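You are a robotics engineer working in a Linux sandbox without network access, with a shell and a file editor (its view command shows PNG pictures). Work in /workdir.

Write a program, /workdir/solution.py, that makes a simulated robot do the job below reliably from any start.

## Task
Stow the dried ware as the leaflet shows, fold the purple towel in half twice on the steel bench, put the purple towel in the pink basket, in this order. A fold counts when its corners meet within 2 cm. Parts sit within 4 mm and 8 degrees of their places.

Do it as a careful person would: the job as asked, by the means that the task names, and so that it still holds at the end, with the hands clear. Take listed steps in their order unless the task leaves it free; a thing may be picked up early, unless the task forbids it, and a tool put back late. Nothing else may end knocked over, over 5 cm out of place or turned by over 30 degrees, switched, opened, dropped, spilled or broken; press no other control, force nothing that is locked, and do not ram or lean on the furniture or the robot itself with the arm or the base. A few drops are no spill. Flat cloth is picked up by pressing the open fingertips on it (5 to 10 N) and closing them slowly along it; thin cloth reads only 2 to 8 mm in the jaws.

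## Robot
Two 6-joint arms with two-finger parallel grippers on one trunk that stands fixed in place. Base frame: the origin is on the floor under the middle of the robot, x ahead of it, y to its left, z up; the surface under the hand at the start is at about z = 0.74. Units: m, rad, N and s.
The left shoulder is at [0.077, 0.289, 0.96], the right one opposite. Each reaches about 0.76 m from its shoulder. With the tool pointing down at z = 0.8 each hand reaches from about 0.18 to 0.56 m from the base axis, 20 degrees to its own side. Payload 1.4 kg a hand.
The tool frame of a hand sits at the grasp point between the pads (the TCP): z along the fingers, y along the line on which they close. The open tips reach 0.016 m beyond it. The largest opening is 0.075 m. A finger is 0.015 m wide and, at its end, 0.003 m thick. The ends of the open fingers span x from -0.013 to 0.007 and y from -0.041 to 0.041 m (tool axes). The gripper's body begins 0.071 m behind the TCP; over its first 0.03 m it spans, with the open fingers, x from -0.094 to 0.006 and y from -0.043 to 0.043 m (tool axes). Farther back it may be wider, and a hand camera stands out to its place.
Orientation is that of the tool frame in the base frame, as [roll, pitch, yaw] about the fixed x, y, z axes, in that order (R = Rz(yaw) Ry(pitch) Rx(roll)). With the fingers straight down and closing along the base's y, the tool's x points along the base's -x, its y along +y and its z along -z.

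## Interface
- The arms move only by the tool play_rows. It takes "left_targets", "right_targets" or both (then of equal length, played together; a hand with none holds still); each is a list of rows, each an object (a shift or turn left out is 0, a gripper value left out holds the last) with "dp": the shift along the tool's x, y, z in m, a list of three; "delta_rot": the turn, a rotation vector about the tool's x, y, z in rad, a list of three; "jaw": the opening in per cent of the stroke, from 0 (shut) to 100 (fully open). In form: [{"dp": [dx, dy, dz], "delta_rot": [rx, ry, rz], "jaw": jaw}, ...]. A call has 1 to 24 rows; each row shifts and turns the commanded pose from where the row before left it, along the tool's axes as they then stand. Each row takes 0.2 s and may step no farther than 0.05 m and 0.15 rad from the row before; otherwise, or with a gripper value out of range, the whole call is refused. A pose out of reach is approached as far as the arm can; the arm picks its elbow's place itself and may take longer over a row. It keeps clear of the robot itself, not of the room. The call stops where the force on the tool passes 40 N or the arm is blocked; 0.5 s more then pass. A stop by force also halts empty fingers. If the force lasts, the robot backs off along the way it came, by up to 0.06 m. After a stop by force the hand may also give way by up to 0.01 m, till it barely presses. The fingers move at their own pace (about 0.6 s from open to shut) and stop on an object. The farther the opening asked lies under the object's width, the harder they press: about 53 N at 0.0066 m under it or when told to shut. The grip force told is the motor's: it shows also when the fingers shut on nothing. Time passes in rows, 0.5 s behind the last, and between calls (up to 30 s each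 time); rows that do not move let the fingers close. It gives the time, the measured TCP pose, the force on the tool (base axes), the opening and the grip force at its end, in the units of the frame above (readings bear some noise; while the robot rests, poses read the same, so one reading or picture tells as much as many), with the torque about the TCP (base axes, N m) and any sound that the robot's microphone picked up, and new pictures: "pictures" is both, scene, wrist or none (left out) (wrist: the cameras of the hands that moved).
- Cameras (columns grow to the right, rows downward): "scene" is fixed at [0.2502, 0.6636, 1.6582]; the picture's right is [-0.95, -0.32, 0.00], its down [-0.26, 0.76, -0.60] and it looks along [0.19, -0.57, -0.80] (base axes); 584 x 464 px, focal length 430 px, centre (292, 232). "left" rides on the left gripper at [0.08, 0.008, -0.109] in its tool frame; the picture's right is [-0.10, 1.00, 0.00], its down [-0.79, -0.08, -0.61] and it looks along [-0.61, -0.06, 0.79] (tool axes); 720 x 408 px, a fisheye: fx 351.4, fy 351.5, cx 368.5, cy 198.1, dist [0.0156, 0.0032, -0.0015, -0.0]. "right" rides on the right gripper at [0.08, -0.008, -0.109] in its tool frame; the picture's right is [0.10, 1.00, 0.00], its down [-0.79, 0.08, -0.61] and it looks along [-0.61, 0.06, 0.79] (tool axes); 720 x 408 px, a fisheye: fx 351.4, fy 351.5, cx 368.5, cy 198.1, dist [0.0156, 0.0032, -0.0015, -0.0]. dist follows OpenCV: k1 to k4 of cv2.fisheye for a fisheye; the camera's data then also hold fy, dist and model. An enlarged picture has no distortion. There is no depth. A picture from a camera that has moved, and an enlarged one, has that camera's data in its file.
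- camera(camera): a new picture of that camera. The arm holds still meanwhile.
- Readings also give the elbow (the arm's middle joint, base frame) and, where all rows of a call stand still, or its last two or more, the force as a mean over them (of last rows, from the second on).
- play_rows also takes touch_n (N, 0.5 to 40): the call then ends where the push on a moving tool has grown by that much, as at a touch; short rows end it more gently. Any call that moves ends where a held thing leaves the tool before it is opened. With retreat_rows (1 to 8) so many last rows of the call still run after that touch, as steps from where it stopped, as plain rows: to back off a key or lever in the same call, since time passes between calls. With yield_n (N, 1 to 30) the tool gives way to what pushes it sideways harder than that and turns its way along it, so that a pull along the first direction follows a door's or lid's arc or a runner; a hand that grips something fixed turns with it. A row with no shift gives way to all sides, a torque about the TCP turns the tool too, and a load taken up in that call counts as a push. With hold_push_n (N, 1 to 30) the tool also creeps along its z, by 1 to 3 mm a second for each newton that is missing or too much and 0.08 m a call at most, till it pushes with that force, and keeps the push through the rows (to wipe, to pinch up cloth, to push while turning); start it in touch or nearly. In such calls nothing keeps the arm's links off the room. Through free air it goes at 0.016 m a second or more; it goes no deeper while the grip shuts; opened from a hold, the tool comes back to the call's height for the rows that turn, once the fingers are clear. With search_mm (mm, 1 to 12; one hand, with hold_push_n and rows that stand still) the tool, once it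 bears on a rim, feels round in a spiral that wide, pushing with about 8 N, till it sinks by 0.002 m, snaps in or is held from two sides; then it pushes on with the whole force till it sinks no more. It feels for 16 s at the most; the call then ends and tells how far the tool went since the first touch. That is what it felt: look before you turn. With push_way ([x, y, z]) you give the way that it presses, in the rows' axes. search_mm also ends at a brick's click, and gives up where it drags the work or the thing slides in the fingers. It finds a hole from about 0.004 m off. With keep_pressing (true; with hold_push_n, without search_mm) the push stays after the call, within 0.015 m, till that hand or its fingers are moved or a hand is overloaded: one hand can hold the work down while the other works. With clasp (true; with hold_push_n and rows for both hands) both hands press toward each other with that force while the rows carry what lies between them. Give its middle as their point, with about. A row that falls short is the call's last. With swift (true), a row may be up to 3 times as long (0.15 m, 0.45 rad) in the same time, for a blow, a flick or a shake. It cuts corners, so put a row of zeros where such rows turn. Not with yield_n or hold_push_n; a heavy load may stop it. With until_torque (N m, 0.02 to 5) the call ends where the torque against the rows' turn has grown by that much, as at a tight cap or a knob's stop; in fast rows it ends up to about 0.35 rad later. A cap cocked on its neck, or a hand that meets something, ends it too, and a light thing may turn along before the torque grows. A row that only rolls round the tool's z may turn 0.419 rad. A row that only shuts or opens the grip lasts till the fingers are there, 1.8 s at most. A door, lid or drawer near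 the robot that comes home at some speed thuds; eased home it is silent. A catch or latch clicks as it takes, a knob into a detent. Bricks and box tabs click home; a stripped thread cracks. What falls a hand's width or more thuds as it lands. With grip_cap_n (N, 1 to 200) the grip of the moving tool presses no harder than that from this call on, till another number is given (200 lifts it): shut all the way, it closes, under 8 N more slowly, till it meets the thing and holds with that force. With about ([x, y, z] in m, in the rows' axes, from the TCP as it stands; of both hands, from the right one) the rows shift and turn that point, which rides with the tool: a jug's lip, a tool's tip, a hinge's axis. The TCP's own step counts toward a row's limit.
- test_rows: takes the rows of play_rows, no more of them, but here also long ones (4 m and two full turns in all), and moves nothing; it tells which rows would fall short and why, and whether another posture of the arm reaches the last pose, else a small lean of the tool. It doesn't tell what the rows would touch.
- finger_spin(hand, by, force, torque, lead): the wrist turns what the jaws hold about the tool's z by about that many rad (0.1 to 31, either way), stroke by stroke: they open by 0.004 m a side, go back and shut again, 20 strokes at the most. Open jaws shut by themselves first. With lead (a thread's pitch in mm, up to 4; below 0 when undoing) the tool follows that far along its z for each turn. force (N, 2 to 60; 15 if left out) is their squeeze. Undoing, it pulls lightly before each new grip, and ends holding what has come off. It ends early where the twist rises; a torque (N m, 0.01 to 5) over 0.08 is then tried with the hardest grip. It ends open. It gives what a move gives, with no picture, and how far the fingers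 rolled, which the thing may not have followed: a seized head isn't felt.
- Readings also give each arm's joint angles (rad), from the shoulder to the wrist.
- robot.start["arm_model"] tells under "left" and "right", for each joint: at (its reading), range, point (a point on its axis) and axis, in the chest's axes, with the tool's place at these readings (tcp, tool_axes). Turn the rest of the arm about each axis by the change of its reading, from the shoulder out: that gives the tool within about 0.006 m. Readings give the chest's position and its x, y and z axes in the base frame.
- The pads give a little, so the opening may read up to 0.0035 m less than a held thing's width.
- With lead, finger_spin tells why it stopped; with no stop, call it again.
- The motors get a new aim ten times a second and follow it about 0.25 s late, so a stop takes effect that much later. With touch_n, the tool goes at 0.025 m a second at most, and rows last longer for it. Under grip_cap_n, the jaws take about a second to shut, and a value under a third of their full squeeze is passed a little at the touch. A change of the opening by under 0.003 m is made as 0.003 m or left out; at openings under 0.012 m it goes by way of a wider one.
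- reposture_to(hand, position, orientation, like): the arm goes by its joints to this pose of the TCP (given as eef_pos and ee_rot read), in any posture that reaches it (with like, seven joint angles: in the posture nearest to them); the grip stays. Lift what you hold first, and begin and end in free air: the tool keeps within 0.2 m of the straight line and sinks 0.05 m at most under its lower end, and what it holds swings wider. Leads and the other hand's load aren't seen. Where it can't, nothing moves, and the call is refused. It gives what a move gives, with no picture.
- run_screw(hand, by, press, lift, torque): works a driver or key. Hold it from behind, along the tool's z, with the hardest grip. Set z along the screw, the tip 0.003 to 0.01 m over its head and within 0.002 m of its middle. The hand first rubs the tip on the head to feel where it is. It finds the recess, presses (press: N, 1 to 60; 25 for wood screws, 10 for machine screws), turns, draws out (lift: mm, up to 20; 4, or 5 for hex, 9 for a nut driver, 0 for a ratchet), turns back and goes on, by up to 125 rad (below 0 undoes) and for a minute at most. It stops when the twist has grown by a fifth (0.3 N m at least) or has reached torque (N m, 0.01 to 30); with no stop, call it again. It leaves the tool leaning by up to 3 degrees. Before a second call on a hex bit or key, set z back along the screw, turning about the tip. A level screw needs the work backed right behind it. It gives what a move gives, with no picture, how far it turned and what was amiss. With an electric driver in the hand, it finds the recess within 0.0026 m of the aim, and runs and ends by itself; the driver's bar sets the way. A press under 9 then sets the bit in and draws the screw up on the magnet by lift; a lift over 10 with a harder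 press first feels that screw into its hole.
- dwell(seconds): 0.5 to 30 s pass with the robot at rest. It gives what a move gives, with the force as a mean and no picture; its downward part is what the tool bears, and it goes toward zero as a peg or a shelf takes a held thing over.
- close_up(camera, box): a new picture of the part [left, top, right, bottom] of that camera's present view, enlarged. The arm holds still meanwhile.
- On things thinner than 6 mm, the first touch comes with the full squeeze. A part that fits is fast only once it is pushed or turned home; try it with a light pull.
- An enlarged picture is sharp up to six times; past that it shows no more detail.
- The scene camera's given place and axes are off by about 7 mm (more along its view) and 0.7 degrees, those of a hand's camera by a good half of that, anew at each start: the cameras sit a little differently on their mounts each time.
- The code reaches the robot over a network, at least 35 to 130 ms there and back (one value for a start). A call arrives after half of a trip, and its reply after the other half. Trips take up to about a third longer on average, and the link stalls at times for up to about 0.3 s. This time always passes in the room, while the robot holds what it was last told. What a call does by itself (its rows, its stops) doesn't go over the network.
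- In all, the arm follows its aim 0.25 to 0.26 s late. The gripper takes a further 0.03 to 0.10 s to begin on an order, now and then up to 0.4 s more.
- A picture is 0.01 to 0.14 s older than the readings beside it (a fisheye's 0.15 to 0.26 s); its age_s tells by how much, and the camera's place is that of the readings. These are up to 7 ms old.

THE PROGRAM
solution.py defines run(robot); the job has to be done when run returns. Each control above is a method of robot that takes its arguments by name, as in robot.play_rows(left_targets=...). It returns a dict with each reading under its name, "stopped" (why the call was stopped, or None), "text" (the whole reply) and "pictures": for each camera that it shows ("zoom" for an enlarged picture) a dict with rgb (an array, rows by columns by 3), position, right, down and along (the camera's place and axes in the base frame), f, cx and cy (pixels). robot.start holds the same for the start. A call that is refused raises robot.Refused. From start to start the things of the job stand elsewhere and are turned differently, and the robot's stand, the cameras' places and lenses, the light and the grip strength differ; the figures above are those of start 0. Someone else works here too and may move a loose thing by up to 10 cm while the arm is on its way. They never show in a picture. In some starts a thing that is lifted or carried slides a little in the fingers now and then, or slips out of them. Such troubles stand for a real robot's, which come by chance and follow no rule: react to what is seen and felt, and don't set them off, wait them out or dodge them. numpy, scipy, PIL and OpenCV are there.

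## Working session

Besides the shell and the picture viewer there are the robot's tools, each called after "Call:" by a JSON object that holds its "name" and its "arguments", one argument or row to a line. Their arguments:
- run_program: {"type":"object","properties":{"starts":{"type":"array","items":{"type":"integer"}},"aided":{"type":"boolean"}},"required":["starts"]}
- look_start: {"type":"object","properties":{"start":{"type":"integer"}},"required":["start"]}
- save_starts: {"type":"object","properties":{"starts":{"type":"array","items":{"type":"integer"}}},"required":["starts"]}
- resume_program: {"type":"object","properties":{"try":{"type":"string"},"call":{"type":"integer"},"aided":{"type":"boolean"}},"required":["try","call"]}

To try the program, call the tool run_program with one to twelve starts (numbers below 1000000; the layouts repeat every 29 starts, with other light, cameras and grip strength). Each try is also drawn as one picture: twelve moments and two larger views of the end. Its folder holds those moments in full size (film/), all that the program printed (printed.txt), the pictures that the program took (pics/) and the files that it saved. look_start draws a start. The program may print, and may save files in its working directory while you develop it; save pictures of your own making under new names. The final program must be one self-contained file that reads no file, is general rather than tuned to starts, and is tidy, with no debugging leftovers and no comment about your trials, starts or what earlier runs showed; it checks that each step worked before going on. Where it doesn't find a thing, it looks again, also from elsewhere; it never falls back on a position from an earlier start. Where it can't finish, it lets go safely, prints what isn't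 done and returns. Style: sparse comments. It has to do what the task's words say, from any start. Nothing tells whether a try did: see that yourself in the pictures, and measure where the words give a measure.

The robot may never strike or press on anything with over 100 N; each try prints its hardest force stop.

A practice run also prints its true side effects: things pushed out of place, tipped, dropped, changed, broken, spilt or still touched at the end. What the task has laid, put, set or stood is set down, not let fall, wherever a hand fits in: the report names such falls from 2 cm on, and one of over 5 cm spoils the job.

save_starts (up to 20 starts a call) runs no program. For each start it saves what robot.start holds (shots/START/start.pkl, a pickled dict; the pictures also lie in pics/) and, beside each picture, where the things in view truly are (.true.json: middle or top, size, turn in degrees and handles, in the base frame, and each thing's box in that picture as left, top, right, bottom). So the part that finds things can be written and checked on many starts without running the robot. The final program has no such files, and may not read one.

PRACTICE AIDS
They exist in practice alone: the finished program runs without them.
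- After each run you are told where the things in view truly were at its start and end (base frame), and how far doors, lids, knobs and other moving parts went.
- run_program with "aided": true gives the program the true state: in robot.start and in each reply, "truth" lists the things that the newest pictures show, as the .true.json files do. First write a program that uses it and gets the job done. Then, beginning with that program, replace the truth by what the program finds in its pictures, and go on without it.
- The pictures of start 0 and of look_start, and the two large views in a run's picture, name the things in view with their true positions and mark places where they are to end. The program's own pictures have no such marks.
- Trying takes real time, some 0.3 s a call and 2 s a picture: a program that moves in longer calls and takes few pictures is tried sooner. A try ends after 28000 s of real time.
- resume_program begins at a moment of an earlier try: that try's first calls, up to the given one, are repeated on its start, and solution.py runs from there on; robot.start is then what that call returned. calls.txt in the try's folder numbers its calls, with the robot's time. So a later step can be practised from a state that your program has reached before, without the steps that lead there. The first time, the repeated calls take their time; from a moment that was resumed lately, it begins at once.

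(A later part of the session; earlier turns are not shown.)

```bash
cd /workdir && grep -v "marks\|moved\|TRUE\|miss" runs/013_start0/log.txt | sed -n '6,200p' | sed 's/  */ /g' | cut -c1-170
```

```text
plan large basin (70, 1, 0)
 44.8 lifted r [ 0.4405 -0.5002 0.8049] err [-0.3 0.3 -1.5] [ 0. -0.1 -0.1] F [-0.8 0.6 -2.5] gap 0.0082 53.3 
 in hand [0.31] [-0.2 1.7 0.3] [ 0.8 -0.8 -0.2] tilt 1.7
 put 0.0 92
 in hand [0.26] [-0.7 0.5 1. ] [-0.1 0.5 -0.6] tilt 0.9
 above [-0.5 0.3 15.7] [-0.4 -1.1 -0.6] 0.0082 L(0 1 15|0)
 in hand [0.25] [-0.2 -0. 0.1] [0. 0.2 0.1] tilt 0.2
 near [-0.5 -1.1 10.5] [-2.1 -4.7 -0.6] 0.0082 L(0 -0 9|0)
 down [ 1.1 -1.8 8.9] [-0.3 3. 4.8] 0.0082 L(0 -1 8|1)
 open [ 2. -1. 9.5] [-2.5 -3.3 1. ] 0.0152 L(0 -0 8|0)
 back [-1.9 0.7 12.7] [ 4.3 3.6 -0.2] 0.0152 L(0 -0 8|0)
 back [-8.4 3. 18.2] [ 3. 3.3 -1.9] 0.0152 L(0 -0 8|0)
 placed 0.26 [ 0.6 -1.4 8.7] [ 0.2 -0.5] away [ 0.97 -0.23] L(0 -0 8|0)
plan small basin (50, 1, 0)
 80.3 lifted r [ 0.3037 -0.3864 0.8026] err [ 1. -0.7 -1.3] [ 0.1 -0.7 -0.2] F [ 0.4 0.8 -2.7] gap 0.0078 53.4 
 in hand [0.31] [-1.6 1.8 0.7] [ 1.6 -0.6 0.2] tilt 1.6
 put 0.0 116
 in hand [0.26] [-0.6 -0.2 0.9] [-0.3 0.4 -0.1] tilt 0.7
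 above [ 3.7 -0.8 23. ] [-1.4 -1.9 1.1] 0.0078 L(0 -0 8|0) S(3 -0 25|0)
 in hand [0.24] [-0.2 0.5 -0.8] [0.6 0.7 0.2] tilt 0.8
 near [ 3.8 -1.7 18. ] [0.1 1. 0.8] 0.0078 L(0 -0 8|0) S(3 -0 20|0)
 down [ 5.1 -2.2 16.1] [-0.6 -0.4 2.5] 0.0078 L(-1 -0 9|1) S(4 -1 17|0)
 open [ 6.8 -1.8 17.6] [-1. 0. 3.] 0.0148 L(-1 -0 10|2) S(5 -1 18|2)
 back [ 3.3 -1.1 21.9] [ 5.6 4.3 -1.4] 0.0148 L(0 2 8|0) S(5 -0 15|0)
 back [-3.8 1. 28.1] [ 5. 4.5 -1.4] 0.0148 L(-1 1 8|0) S(1 -1 15|2)
 placed 0.25 [-2.6 -0.8 11.7] [0.2 0.2] away [ 0.99 -0.17] L(-6 2 9|1) S(-4 -0 13|1)
 measure 0.28 [-3.1 1.5 11.9] [1.1 1.3] [-5. -3.9 0.2] L(-6 2 9|1) S(-4 -0 13|1)
 drag right 26.0 [ 0.8777 -0.3651 9.5525]
 pressed [-0.2024 0.7761 -0.3648] [ -0.5809 1.3955 -11.0366]
 measure 0.28 [-2.4 3.8 10.6] [1.1 1.4] [ 0.1 -0.1 12.4] L(-5 1 9|1) S(-2 -0 13|1)
 shifted [ 2.2338 -0.4265 -0.0529]
 measure 0.26 [-0.6 1.4 11.7] [0.7 0.6] [-2.2 0.7 10.6] L(-5 1 9|1) S(-2 -0 13|1)
 shifted [ 3.102 -0.5434 0.4924]
 measure 0.29 [-0. 2.6 11.1] [0.8 0.8] [-6.4 -2.4 10.8] L(-4 1 9|1) S(-1 -0 13|1)
 shifted [2.5274 0.0743 0.6046]
 measure 0.28 [ 0.2 2.8 10.9] [1.1 0.9] [-0.1 1.8 11. ] L(-4 1 9|1) S(-1 1 13|1)
 shifted [ 3.6217 -0.6652 0.5989]
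 measure 0.28 [ 0.3 2.1 11.7] [0.4 0.6] [-3.9 -2. -0.7] L(-4 1 9|1) S(0 -0 13|1)
 measure 0.27 [ 0.1 2.9 11.6] [0.8 0.5] [-4.3 -3.2 0.8] L(-4 1 9|1) S(0 -0 13|1)
 drag right 29.0 [ 0.9148 -1.3999 7.7351]
 pressed [-0.0181 -1.9945 -0.3142] [ -0.274 -0.8778 -10.6393]
 measure 0.27 [ 0.1 4.4 10.7] [1.1 0.5] [-5.6 -3.7 10.4] L(-3 1 9|1) S(0 1 13|1)
 shifted [ 1.3799 -2.8925 0.7131]
 measure 0.25 [ 1.3 2.3 11.3] [1. 0.3] [ 0.2 0.5 11.9] L(-3 1 8|1) S(1 1 13|0)
 shifted [-0.059 -2.4668 -0.3253]
 measure 0.25 [ 1.1 2.2 11.1] [0.9 0.4] [-0.2 1.4 11.6] L(-3 2 8|1) S(1 1 13|0)
 shifted [ 1.7021 -3.1618 1.0856]
 measure 0.26 [ 1.3 1.6 11.3] [0.7 0.4] [ 0.7 1.8 10.5] L(-2 2 8|1) S(1 1 13|0)
 shifted [ 0.9967 -2.91 0.404 ]
 measure 0.28 [ 0.8 1.2 12.1] [0.4 0.2] [-0.8 -1.1 -1. ] L(-2 2 8|1) S(1 1 13|0)
plan bowl (20, 1, 0)
 158.2 lifted r [ 0.2927 -0.5922 0.8139] err [ 1.8 -0.5 -3.3] [-0.2 -0.4 -0.2] F [ 1.2 0.2 -3. ] gap 0.0035 53.3 
 in hand [0.7] [-2.3 0.7 1.2] [ 2.2 -0. -0.1] tilt 2.0
 put 0.0 172
 in hand [0.77] [-1.1 -0.9 -0.7] [-0.4 1.2 -0.3] tilt 1.5
 above [-1.3 -1.4 20.1] [ 2.3 2.1 -1.7] 0.0035 S(1 1 13|0) B(-2 -3 23|1)
 in hand [0.72] [ 0.2 0.1 -0.5] [-0.1 0.1 -0. ] tilt 0.7
 near [ 0.6 -0.1 19.5] [-1.2 -0.2 -1.7] 0.0035 S(1 1 13|0) B(0 -1 22|1)
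 down [ 0.7 -0.1 16.2] [-0.6 0.5 0.1] 0.0035 S(1 1 13|0) B(1 -1 20|1)
 open [ 3.9 1.3 18.2] [-3.2 -2.1 0.8] 0.0109 S(0 1 12|0) B(2 -1 17|0)
 back [ 2.5 2.5 25.4] [ 4.3 3.1 -0.7] 0.0109 S(0 1 12|0) B(2 -1 17|0)
 back [ 0.3 0.9 34.1] [ 3. 1.7 -1.1] 0.0109 S(0 1 12|0) B(2 -1 17|0)
 placed 0.66 [ 0.2 -1.1 16.6] [0.1 1. ] away [0.95 0.3 ] L(-2 1 8|1) S(0 1 12|0) B(2 -1 17|0)
plan bowl (90, 1, 0)
 198.1 lifted l [0.4531 0.2208 0.8133] err [ 0.5 0.7 -2.7] [0.4 0. 0. ] F [ 0.2 0. -2.4] gap 0.0043 52.3 
 in hand [0.69] [-0.4 0.7 -0.3] [ 2.3 1.1 -1.6] tilt 3.1
 put 0.0 52
 in hand [0.73] [ 0.2 -0. 0. ] [ 0.1 -0.1 -0. ] tilt 0.2
 above [-0.4 0.7 29.4] [-1.8 0.8 -2.7] 0.0043 B(1 -1 17|0) B(1 -0 32|1)
 in hand [0.7] [ 0.1 -0.1 -0.1] [-0.1 -0.1 0. ] tilt 0.4
 near [ 0.7 1.1 28.4] [ 1.1 -0.6 -1.5] 0.0043 B(1 -1 17|0) B(1 -0 31|1)
 down [ 0.3 0.3 26.3] [ 2. -0.3 4.2] 0.0043 B(1 -1 17|1) B(0 -1 30|1)
 open [ 2.2 -2.7 28.5] [ 2.7 -0.8 3.1] 0.0109 B(2 -2 17|0) B(2 -2 29|1)
 back [ 1.9 -1.3 34.9] [ 3.9 -1.5 -1. ] 0.0109 B(3 -2 17|0) B(2 -2 29|2)
 back [-0.7 -0.1 43. ] [ 6.5 -3.1 -1. ] 0.0109 B(3 -2 17|0) B(2 -2 29|2)
 placed 0.67 [ 1.4 -1.7 27.2] [0.2 1.8] away [ 0.84 -0.54] L(-2 1 8|1) S(0 1 12|0) B(3 -2 17|0) B(2 -2 29|2)
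plan bowl (250, -1, 0)
 230.3 lifted l [0.3238 0.2052 0.816 ] err [ 1.3 -0.9 -2.1] [-0.7 0.2 0.2] F [ 1.1 -0.1 -1.8] gap 0.0039 52.9 
 in hand [0.74] [-1.3 -0.3 -0.8] [-1.2 -0. 1.7] tilt 1.4
 put 0.0 248
 in hand [0.78] [ 0.2 -0.2 -0.1] [0. 2.2 0.4] tilt 2.2
 above [ 2. -0.9 41.5] [ 1.8 -1.8 -1. ] 0.0027 B(2 -2 29|1) B(3 -1 43|1)
 in hand [0.76] [ 0.1 -0.1 0. ] [-0. 0. 0.1] tilt 0.1
 near [ 1.7 -2. 39.1] [-3. 2.7 1.4] 0.0027 B(3 -2 29|1) B(3 -1 42|1)
 down [ 1.3 -2.1 36.5] [-6.8 2.5 6.7] 0.0027 B(3 -2 29|1) B(4 -1 41|1)
 open [ 5.5 -4.5 38.4] [-2.6 1.2 4.4] 0.0097 B(5 -3 29|1) B(5 -3 40|0)
 back [ 3.3 -3.2 41.8] [ 3.4 -0.9 -1.5] 0.0097 B(6 -4 29|1) B(5 -3 40|0)
 back [ 1.6 -0.1 50.7] [ 3.8 -1.1 -0.1] 0.0097 B(6 -4 29|1) B(5 -3 40|0)
 placed 0.71 [ 5.1 -3.9 38.5] [0. 0.1] away [ 0.67 -0.74] S(1 -0 12|0) B(5 -3 17|0) B(6 -4 29|1) B(5 -3 40|0)
plan bowl (200, -1, 0)
 265.6 lifted l [0.3963 0.345 0.8151] err [-2.2 0. -3.2] [-0.1 0.8 0.1] F [-0.8 -0.7 -3.5] gap 0.0043 52.9 
 in hand [0.77] [-1. 0.1 -0.5] [-1.8 1.3 1.1] tilt 2.1
 put 0.0 296
 in hand [0.75] [ 0.2 -0.2 -0.5] [ 0.2 -0. 0.2] tilt 0.8
 above [ 5.7 -4.3 51.1] [ 3.7 -2.3 0.7] 0.0043 B(6 -3 40|1) B(6 -3 52|1)
 in hand [0.76] [ 0.1 0. -0.1] [0.1 0.1 0.1] tilt 0.4
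 near [ 6.1 -2.5 47.9] [-0.9 -1.7 8.7] 0.0043 B(7 -3 40|1) B(7 -2 51|1)
 down [ 7.1 -2.5 47.3] [-7.8 3.6 10.3] 0.0043 B(7 -4 40|2) B(8 -2 51|1)
 open [11.2 -4.3 48.9] [-5.4 2.3 9.2] 0.0113 B(9 -4 40|2) B(9 -3 52|2)
 back [11.9 -5.9 53.6] [ 1.4 -2.5 3.2] 0.0113 B(8 -4 41|3) B(8 -3 52|2)
 back [ 6.2 -1.1 56.8] [ 3.8 -2. -0.2] 0.0113 B(8 -5 40|2) B(8 -4 51|2)
 placed 0.72 [ 8.9 -4.9 50. ] [-0.4 -1.5] away [ 0.69 -0.72] B(8 -4 17|1) B(8 -5 29|2) B(8 -5 40|2) B(8 -4 51|2)
plan bowl (20, 1, 0)
 298.6 lifted l [0.2949 0.1839 0.8141] err [ 3.7 0.1 -4.3] [-0.1 -0.9 -0.2] F [-0.7 1. -1.1] gap 0.0039 52.4 
 in hand [0.73] [-3.2 1.2 -0.6] [ 0.9 0.6 -0.4] tilt 0.5
 put 0.0 132
 in hand [0.77] [ 0.1 0.2 -0.2] [ 0.1 0.1 -0.1] tilt 0.7
 above [ 7.2 -4.2 59.1] [ 1.2 -0.3 4.6] 0.0039 B(8 -4 51|1) B(8 -5 62|1)
 in hand [0.75] [-0. -0. 0.2] [ 0.5 -0.1 -0. ] tilt 0.2
 near [ 8.3 -4.3 57.1] [-1.7 3.4 9.4] 0.0039 B(9 -5 50|2) B(8 -5 61|2)
 down [ 7.9 -5.7 54.8] [-6.1 5.1 13. ] 0.0039 B(9 -4 50|2) B(9 -5 61|2)
 open [10.6 -8.9 56.9] [-7.7 6.1 12.8] 0.0113 B(9 -5 50|3) B(9 -6 61|3)
 back [11.4 -9.6 60.1] [-1.7 1.9 5.1] 0.0113 B(9 -5 51|3) B(9 -6 62|3)
 back [11.6 -6.5 63.5] [ 4.5 -1.9 -0.2] 0.0113 B(9 -5 51|3) B(9 -5 61|2)
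 placed 0.69 [ 9.7 -5.8 58.9] [-0.5 -1.4] away [ 0.91 -0.41] B(9 -5 29|1) B(9 -5 40|2) B(9 -5 51|3) B(9 -5 61|2)
plan bowl (280, -1, 0)
 335.0 lifted l [0.2429 0.3035 0.8168] err [ 1.8 -0.7 -2.3] [-0.6 -0.6 0.3] F [ 0.5 -0.8 -2.6] gap 0.0027 53.5 
 in hand [0.74] [-1.2 0.3 -2. ] [-1.7 0.5 -0.7] tilt 1.6
 put 0.04141954529635685 216
 in hand [0.72] [ 0.3 -2.7 4.1] [ 1.2 2.3 -0.5] tilt 2.3
 above [ 6.4 -2.4 67.1] [-10.6 5.8 9.1] 0.0027 B(9 -5 60|1) B(9 -6 72|3)
 in hand [0.73] [0.8 0.4 1.8] [-3.9 -1.2 1.1] tilt 3.1
 near [ 7.2 -4.4 65. ] [-11.5 6.5 12.3] 0.0027 B(9 -5 60|1) B(10 -6 72|3)
 down [ 7.1 -3.7 62.6] [-8.5 3.9 18.1] 0.0027 B(9 -5 59|2) B(10 -5 72|4)
 open [12.8 -2.9 60.6] [-10.5 5.2 11.9] 0.0094 B(10 -4 60|2) B(10 -5 72|4)
 back [13.9 -4.1 65.1] [-0.1 -0.6 6.7] 0.0094 B(10 -4 60|2) B(10 -5 72|4)
 back [14.6 -5.4 69.6] [ 2.7 -2.2 -0.6] 0.009 B(9 -5 60|1) B(9 -5 73|2)
 placed 0.72 [ 9.2 -8.6 67.9] [-2.2 -0.8] away [ 0.64 -0.77] B(9 -5 40|1) B(9 -5 50|1) B(9 -5 60|1) B(9 -5 72|2)
L(1 1 8|0) S(4 -1 12|0) B(9 -5 17|0) B(9 -5 28|1) B(9 -5 40|1) B(9 -5 50|1) B(9 -5 60|1) B(9 -5 72|2)
checkpoint stacked 247
```

```bash
cd /workdir && ls && wc -l src/*.py && cat src/a_core.py src/b_arm.py
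```

```text
__pycache__
basin_cases.pkl
basin_views.pkl
cal1.py
cal2.py
cal3.py
cal4.py
cals.pkl
e.py
e1.py
kin.py
mk.sh
mont.py
off.py
pics
runs
shots
solution.py
src
start0
t1.py
t10.py
t11.py
t11b.py
t12.py
t13.py
t14.py
t2.py
t3.py
t4.py
t5.py
t6.py
t7.py
t8.py
t9.py
v
  170 src/a_core.py
  192 src/b_arm.py
  390 src/c_sight.py
  224 src/d_room.py
   66 src/dev.py
  228 src/e_ware.py
   55 src/x0.py
 1325 total
"""Stows the ware on its stand, folds the towel twice and puts it in the basket."""
import cv2
import numpy as np
from scipy import ndimage
from scipy.optimize import least_squares
from scipy.spatial.transform import Rotation

BENCH = 0.74
TIP = 0.016
OPEN = 0.075
BOWLS, LADLES = 6, 3
UP = np.array([0.0, 0.0, 1.0])


class GiveUp(Exception):
    """A step cannot be finished."""


def vec(*a):
    return np.array(a, float)


def at(p, z):
    return vec(p[0], p[1], z)


def unit(v):
    v = np.asarray(v, float)
    return v / (np.linalg.norm(v, axis=-1, keepdims=True) + 1e-12)


def dist(a, b):
    return float(np.hypot(a[0] - b[0], a[1] - b[1]))


def heading(deg):
    return vec(np.cos(np.radians(deg)), np.sin(np.radians(deg)), 0)


def bearing(v):
    return float(np.degrees(np.arctan2(v[1], v[0])))


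def wrap(deg):
    return (deg + 180) % 360 - 180


def turn(v):
    return cv2.Rodrigues(np.asarray(v, float).reshape(3, 1))[0]


def turn_of(R):
    return Rotation.from_matrix(R).as_rotvec()


def about(axis, deg):
    return turn(unit(axis) * np.radians(deg))


def tool(az=0.0, tilt=0.0, roll=0.0):
    """Tool axes: fingers leaning by tilt from straight down toward az, then rolled."""
    return about(UP, az) @ about((0, 1, 0), -tilt) @ about(UP, roll) @ np.diag([-1.0, 1.0, -1.0])


class Chain:
    """An arm's geometry; angles are the six real joints."""

    AXIS_AT = np.array([[0.06, 0, 0], [0.08, 0, 0], [0.08, 0, 0.264],
                        [0.325, 0, 0.324], [0.399, 0, 0.324], [0.434, 0, 0.324]])
    TCP_AT = vec(0.5653, 0, 0.28)
    TCP_AXES = np.array([[0, 0, 1.0], [0, 1, 0], [-1, 0, 0]])
    ZERO = vec(0, 0, np.pi / 2, 0, np.pi / 2, 0)
    MASSES = ((1.3, vec(0.08, 0, 0.13)), (0.9, vec(0.2, 0, 0.315)), (0.45, vec(0.38, 0, 0.35)),
              (0.4, vec(0.42, 0, 0.325)), (0.7, vec(0.49, 0, 0.31)))

    def __init__(self, side, start):
        self.sign = s = 1 if side == "left" else -1
        self.origin = np.round(start["chest position"], 3) + vec(0, 0.3 * s, 0)
        self.axes = np.array([[0, 0, -s], [0, 1, 0], [0, 1, 0], [0, 1, 0], [0, 0, s], [-s, 0, 0]], float)
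        self.range = np.delete(np.array(start["arm_model"][side]["range"]), 2, axis=0)

    def frames(self, q):
        R, t, out = np.eye(3), self.origin, []
        for point, axis, angle in zip(self.AXIS_AT, self.axes, q - self.ZERO):
            r = turn(axis * angle)
            t, R = t + R @ (point - r @ point), R @ r
            out.append((t, R))
        return out

    def pose(self, q):
        t, R = self.frames(q)[-1]
        return t + R @ self.TCP_AT, R @ self.TCP_AXES

    def load(self, q, burden=0.0):
        """Torque of the arm's weight and a mass in its hand at each joint."""
        frames, torque = self.frames(q), np.zeros(6)
        mass, moment = burden, burden * (frames[5][0] + frames[5][1] @ self.TCP_AT)
        for i in range(5, 0, -1):
            (t, R), (m, centre) = frames[i], self.MASSES[i - 1]
            mass, moment = mass + m, moment + m * (t + R @ centre)
            lever, axis = moment - mass * (t + R @ self.AXIS_AT[i]), R @ self.axes[i]
            torque[i] = 9.81 * (axis[1] * lever[0] - axis[0] * lever[1])
        return torque

    def solve(self, p, R):
        """Joint angles for a pose, and how far (rad) the elbow is from straight; below 0: out of reach."""
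        w = p - 0.1663 * R[:, 2] - 0.044 * R[:, 0] - self.origin - self.AXIS_AT[0]
        az = np.arctan2(w[1], w[0])
        out, side = vec(np.cos(az), np.sin(az), 0), vec(-np.sin(az), np.cos(az), 0)
        z = R[:, 2]
        yaw, pitch = np.arcsin(np.clip(z @ side, -1, 1)), np.arctan2(-z[2], z @ out)
        r, h = w @ out - 0.074 * np.cos(pitch) - 0.02, w[2] + 0.074 * np.sin(pitch)
        a, b, d = 0.264, 0.2522, np.hypot(r, h)
        shoulder = np.pi / 2 - np.arctan2(h, r) - np.arccos(np.clip((a * a + d * d - b * b) / (2 * a * d), -1, 1))
        elbow = np.pi + 0.2402 - np.arccos(np.clip((a * a + b * b - d * d) / (2 * a * b), -1, 1))
        x0 = -(out * np.sin(pitch) + UP * np.cos(pitch))
        roll = np.arctan2(R[:, 0] @ np.cross(z, x0), R[:, 0] @ x0)
        q = vec(-self.sign * az, shoulder, elbow, pitch - shoulder - elbow + np.pi / 2,
                np.pi / 2 + self.sign * yaw, -self.sign * roll)
        return q, 12 * (a + b - d)


class Camera:
    """A picture with the place and axes (right, down, along) it was taken from."""

    def __init__(self, data, p=None, R=None):
        self.data, self.rgb = data, data["rgb"]
        self.p = np.array(data["position"], float) if p is None else p
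        if R is None:
            u, _, v = np.linalg.svd(np.c_[data["right"], data["down"], data["along"]])
            R = u @ v
        self.R = R
        self.f = vec(data["f"], data.get("fy", data["f"]))
        self.centre = vec(data["cx"], data["cy"])
        self.dist = data.get("dist")
        self.size = vec(*self.rgb.shape[1::-1])

    def _bend(self, t):
        k, t2 = self.dist, t * t
        return t * (1 + t2 * (k[0] + t2 * (k[1] + t2 * (k[2] + t2 * k[3]))))

    def project(self, points):
        d = (np.asarray(points, float) - self.p) @ self.R
        if self.dist is None:
            return self.centre + self.f * d[..., :2] / np.maximum(d[..., 2:], 1e-4)
        r = np.hypot(d[..., :1], d[..., 1:2]) + 1e-12
        return self.centre + self.f * d[..., :2] / r * self._bend(np.arctan2(r, d[..., 2:]))

    def rays(self, pixels):
        m = (np.asarray(pixels, float) - self.centre) / self.f
        if self.dist is None:
            return unit(np.concatenate([m, np.ones_like(m[..., :1])], -1)) @ self.R.T
        t = r = np.hypot(m[..., :1], m[..., 1:]) + 1e-12
        for _ in range(6):
            t = t + r - self._bend(t)
        return np.concatenate([m / r * np.sin(t), np.cos(t)], -1) @ self.R.T

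    def on_level(self, pixels, z):
        d = self.rays(pixels)
        return self.p + d * ((z - self.p[2]) / np.minimum(d[..., 2:], -1e-3))

    def sees(self, pixels, margin=3):
        return np.all((pixels > margin) & (pixels < self.size - margin), axis=-1)


def sample(image, pixels):
    flat = np.asarray(pixels, np.float32).reshape(-1, 2)
    grid = np.r_[flat, np.zeros((-len(flat) % 512 or 512, 2), np.float32)].reshape(-1, 512, 2) - 0.5
    out = cv2.remap(image, grid[..., 0], grid[..., 1], cv2.INTER_LINEAR, borderMode=cv2.BORDER_REPLICATE)
    return out.reshape((-1,) + image.shape[2:])[:len(flat)].reshape(np.shape(pixels)[:-1] + image.shape[2:])


class Arm:
    """One arm. All poses given to it and read from it are true ones, by its calibration."""

    # Joint offsets, shift and lean of the foot, shift and turn of the camera on its mount, sag per N m.
    MEAN = np.radians(np.r_[0, -0.4, np.zeros(8), -0.7, np.zeros(6), 0.075, 0.14, 0.45])
    SPREAD = np.r_[[0.01, 0.017, 0.017, 0.05, 0.04, 0.06], [0.015] * 3, [0.005] * 2, [0.004] * 3, [0.005] * 3,
                   np.radians([0.03, 0.06, 0.2])]

    def __init__(self, robot, side):
        self.robot, self.side = robot, side
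        self.chain = Chain(side, robot.start)
        self.sign = self.chain.sign
        self.foot = self.chain.origin + Chain.AXIS_AT[0]
        self.x, self.mean, self.spread = self.MEAN.copy(), self.MEAN, self.SPREAD
        self.slack = np.zeros(6)
        self.burden = 0.0
        self.reply = robot.start
        self.aim = self.read_pose()
        cam = Camera(robot.start["pictures"][side])
        self.mount = self.aim[1].T @ (cam.p - self.aim[0]), self.aim[1].T @ cam.R

    def read_pose(self):
        return (np.array(self.reply[self.side + "_eef_pos"], float),
                Rotation.from_euler("xyz", self.reply[self.side + "_ee_rot"]).as_matrix())

    @property
    def q(self):
        return np.delete(np.array(self.reply[self.side + "_joint angles"], float), 2)

    @property
    def gap(self):
        return self.reply[self.side + "_finger_gap"]

    @property
    def force(self):
        return np.array(self.reply[self.side + "_force"], float)

    @property
    def pose(self):
        return self.true_pose(self.q)

    @property
    def p(self):
        return self.pose[0]

    @property
    def R(self):
        return self.pose[1]

    def bent(self, load, slack):
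        return self.x[:6] + np.r_[0, self.x[17:20], 0, 0] * load + slack

    def lean(self):
        return turn(np.r_[self.x[9:11], 0])

    def placed(self, p, R):
        """From the chain's frame to the room."""
        lean = self.lean()
        return self.foot + self.x[6:9] + (p - self.foot) @ lean.T, lean @ R

    def true_pose(self, q):
        return self.placed(*self.chain.pose(q + self.bent(self.chain.load(q, self.burden), self.slack)))

    def camera_in_hand(self):
        return self.mount[0] + self.x[11:14], turn(self.x[14:17]) @ self.mount[1]

    def solve(self, p, R):
        """Motor angles for a true pose, and the room (rad) left to the limits."""
        lean = self.lean()
        q, stretch = self.chain.solve(self.foot + (p - self.foot - self.x[6:9]) @ lean, lean.T @ R)
        q = q - self.bent(self.chain.load(q, self.burden), self.slack)
        return q, min((q - self.chain.range[:, 0]).min(), (self.chain.range[:, 1] - q).min(), stretch)

    def spare(self, p, R):
        return self.solve(p, R)[1]

    def goal(self):
        """The true pose that the present command stands for."""
        return self.true_pose(self.chain.solve(*self.aim)[0])

    def azimuth(self, p):
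        return bearing(np.asarray(p, float)[:2] - self.foot[:2])

    def leaned(self, p, R, spare=0.03):
        """The pose, leaned outward no more than its reach needs."""
        axis = np.cross(heading(self.azimuth(p)), UP)
        for lean in range(0, 50, 2):
            if self.spare(p, about(axis, lean) @ R) > spare:
                return p, about(axis, lean) @ R
        raise GiveUp(f"the {self.side} hand cannot reach {np.round(p, 3)}")

    def midway(self, a, b):
        """The pose halfway between two, turned the way round that the wrist can go."""
        return (a[0] + b[0]) / 2, self.true_pose((self.solve(*a)[0] + self.solve(*b)[0]) / 2)[1]

    def row_to(self, aim, jaw=None):
        (p0, R0), (p1, R1) = self.aim, aim
        self.aim = aim
        row = {"dp": (R0.T @ (p1 - p0)).tolist(), "delta_rot": turn_of(R0.T @ R1).tolist()}
        if jaw is not None:
            row["jaw"] = float(np.clip(jaw / 0.075 * 100, 0, 100))
        return row


def steps_between(a, b, step, angle):
    return max(1, int(np.ceil(max(np.linalg.norm(b[0] - a[0]) / step,
                                  np.linalg.norm(turn_of(a[1].T @ b[1])) / angle) - 1e-6)))


def blend(a, b, t):
    return a[0] + (b[0] - a[0]) * t, a[1] @ turn(turn_of(a[1].T @ b[1]) * t)


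class Robot:
    """Both arms; plays paths of true poses."""

    def __init__(self, robot):
        self.robot = robot
        self.left, self.right = self.arms = Arm(robot, "left"), Arm(robot, "right")
        self.reply = robot.start

    def take(self, reply):
        self.reply = self.left.reply = self.right.reply = reply
        return reply

    def play(self, rows, **options):
        """rows: {arm: list}. Returns why it stopped, or None."""
        count = len(next(iter(rows.values())))
        size = int(np.ceil(count / np.ceil(count / 24)))
        for i in range(0, count, size):
            reply = self.take(self.robot.play_rows(
                **{arm.side + "_targets": r[i:i + size] for arm, r in rows.items()}, **options))
            stopped = reply["stopped"] or ("out of reach" if "hand out of reach" in reply["text"] else None)
            if stopped:
                for arm in rows:
                    arm.aim = arm.read_pose()
                return stopped
        for arm in rows:
            if "hold_push_n" in options or np.linalg.norm(arm.read_pose()[0] - arm.aim[0]) > 0.02:
                arm.aim = arm.read_pose()
        return None

    def move(self, paths, step=0.035, angle=0.12, jaw=None, rest=0, **options):
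        """paths: {arm: [(p, R), ...]}, of equal length; R None keeps the axes."""
        now = {arm: arm.goal() for arm in paths}
        poses = {arm: [] for arm in paths}
        for legs in zip(*paths.values()):
            to = {arm: (np.asarray(p, float), now[arm][1] if R is None else R) for arm, (p, R) in zip(paths, legs)}
            stages = [to]
            if any(np.linalg.norm(turn_of(now[arm][1].T @ to[arm][1])) > 1.6 for arm in paths):
                stages = [{arm: arm.midway(now[arm], to[arm]) for arm in paths}, to]
            for to in stages:
                n = max(steps_between(now[arm], to[arm], step, angle) for arm in paths)
                for arm in paths:
                    poses[arm] += [arm.leaned(*blend(now[arm], to[arm], (i + 1) / n)) for i in range(n)]
                now = to
        rows = {arm: [] for arm in paths}
        for stage in zip(*poses.values()):
            aims = {arm: arm.chain.pose(arm.solve(*pose)[0]) for arm, pose in zip(paths, stage)}
            n = max(steps_between(arm.aim, aim, 0.049, 0.147) for arm, aim in aims.items())
            for arm, aim in aims.items():
                rows[arm] += [arm.row_to(blend(arm.aim, aim, 1 / (n - i)), jaw) for i in range(n)]
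        for arm in paths:
            rows[arm] += [{}] * rest
        return self.play(rows, **options)

    def go(self, arm, p, R=None, **options):
        return self.move({arm: [(p, R)]}, **options)

    def shift(self, arm, by, **options):
        return self.go(arm, arm.goal()[0] + by, **options)

    def trim(self, arm, p, R, within=0.001, tries=3):
        """Corrects the command till the soft joints have brought the hand to a pose."""
        for _ in range(tries):
            (at_p, at_R), (aim_p, aim_R) = arm.pose, arm.goal()
            if np.linalg.norm(p - at_p) < within and np.linalg.norm(turn_of(R @ at_R.T)) < 0.02:
                break
            stopped = self.go(arm, aim_p + p - at_p, R @ at_R.T @ aim_R, step=0.01, rest=1)
            if stopped:
                return stopped
        return None

    def grip(self, arms, gap, rows=1, **options):
        """Brings the jaws to a gap, in so many even rows."""
        return self.play({arm: [{"jaw": float(np.clip(g / 0.075 * 100, 0, 100))}
                                for g in np.linspace(arm.gap, gap, rows + 1)[1:]] for arm in arms}, **options)

    def dwell(self, seconds=0.5):
        return self.take(self.robot.dwell(seconds=seconds))
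```

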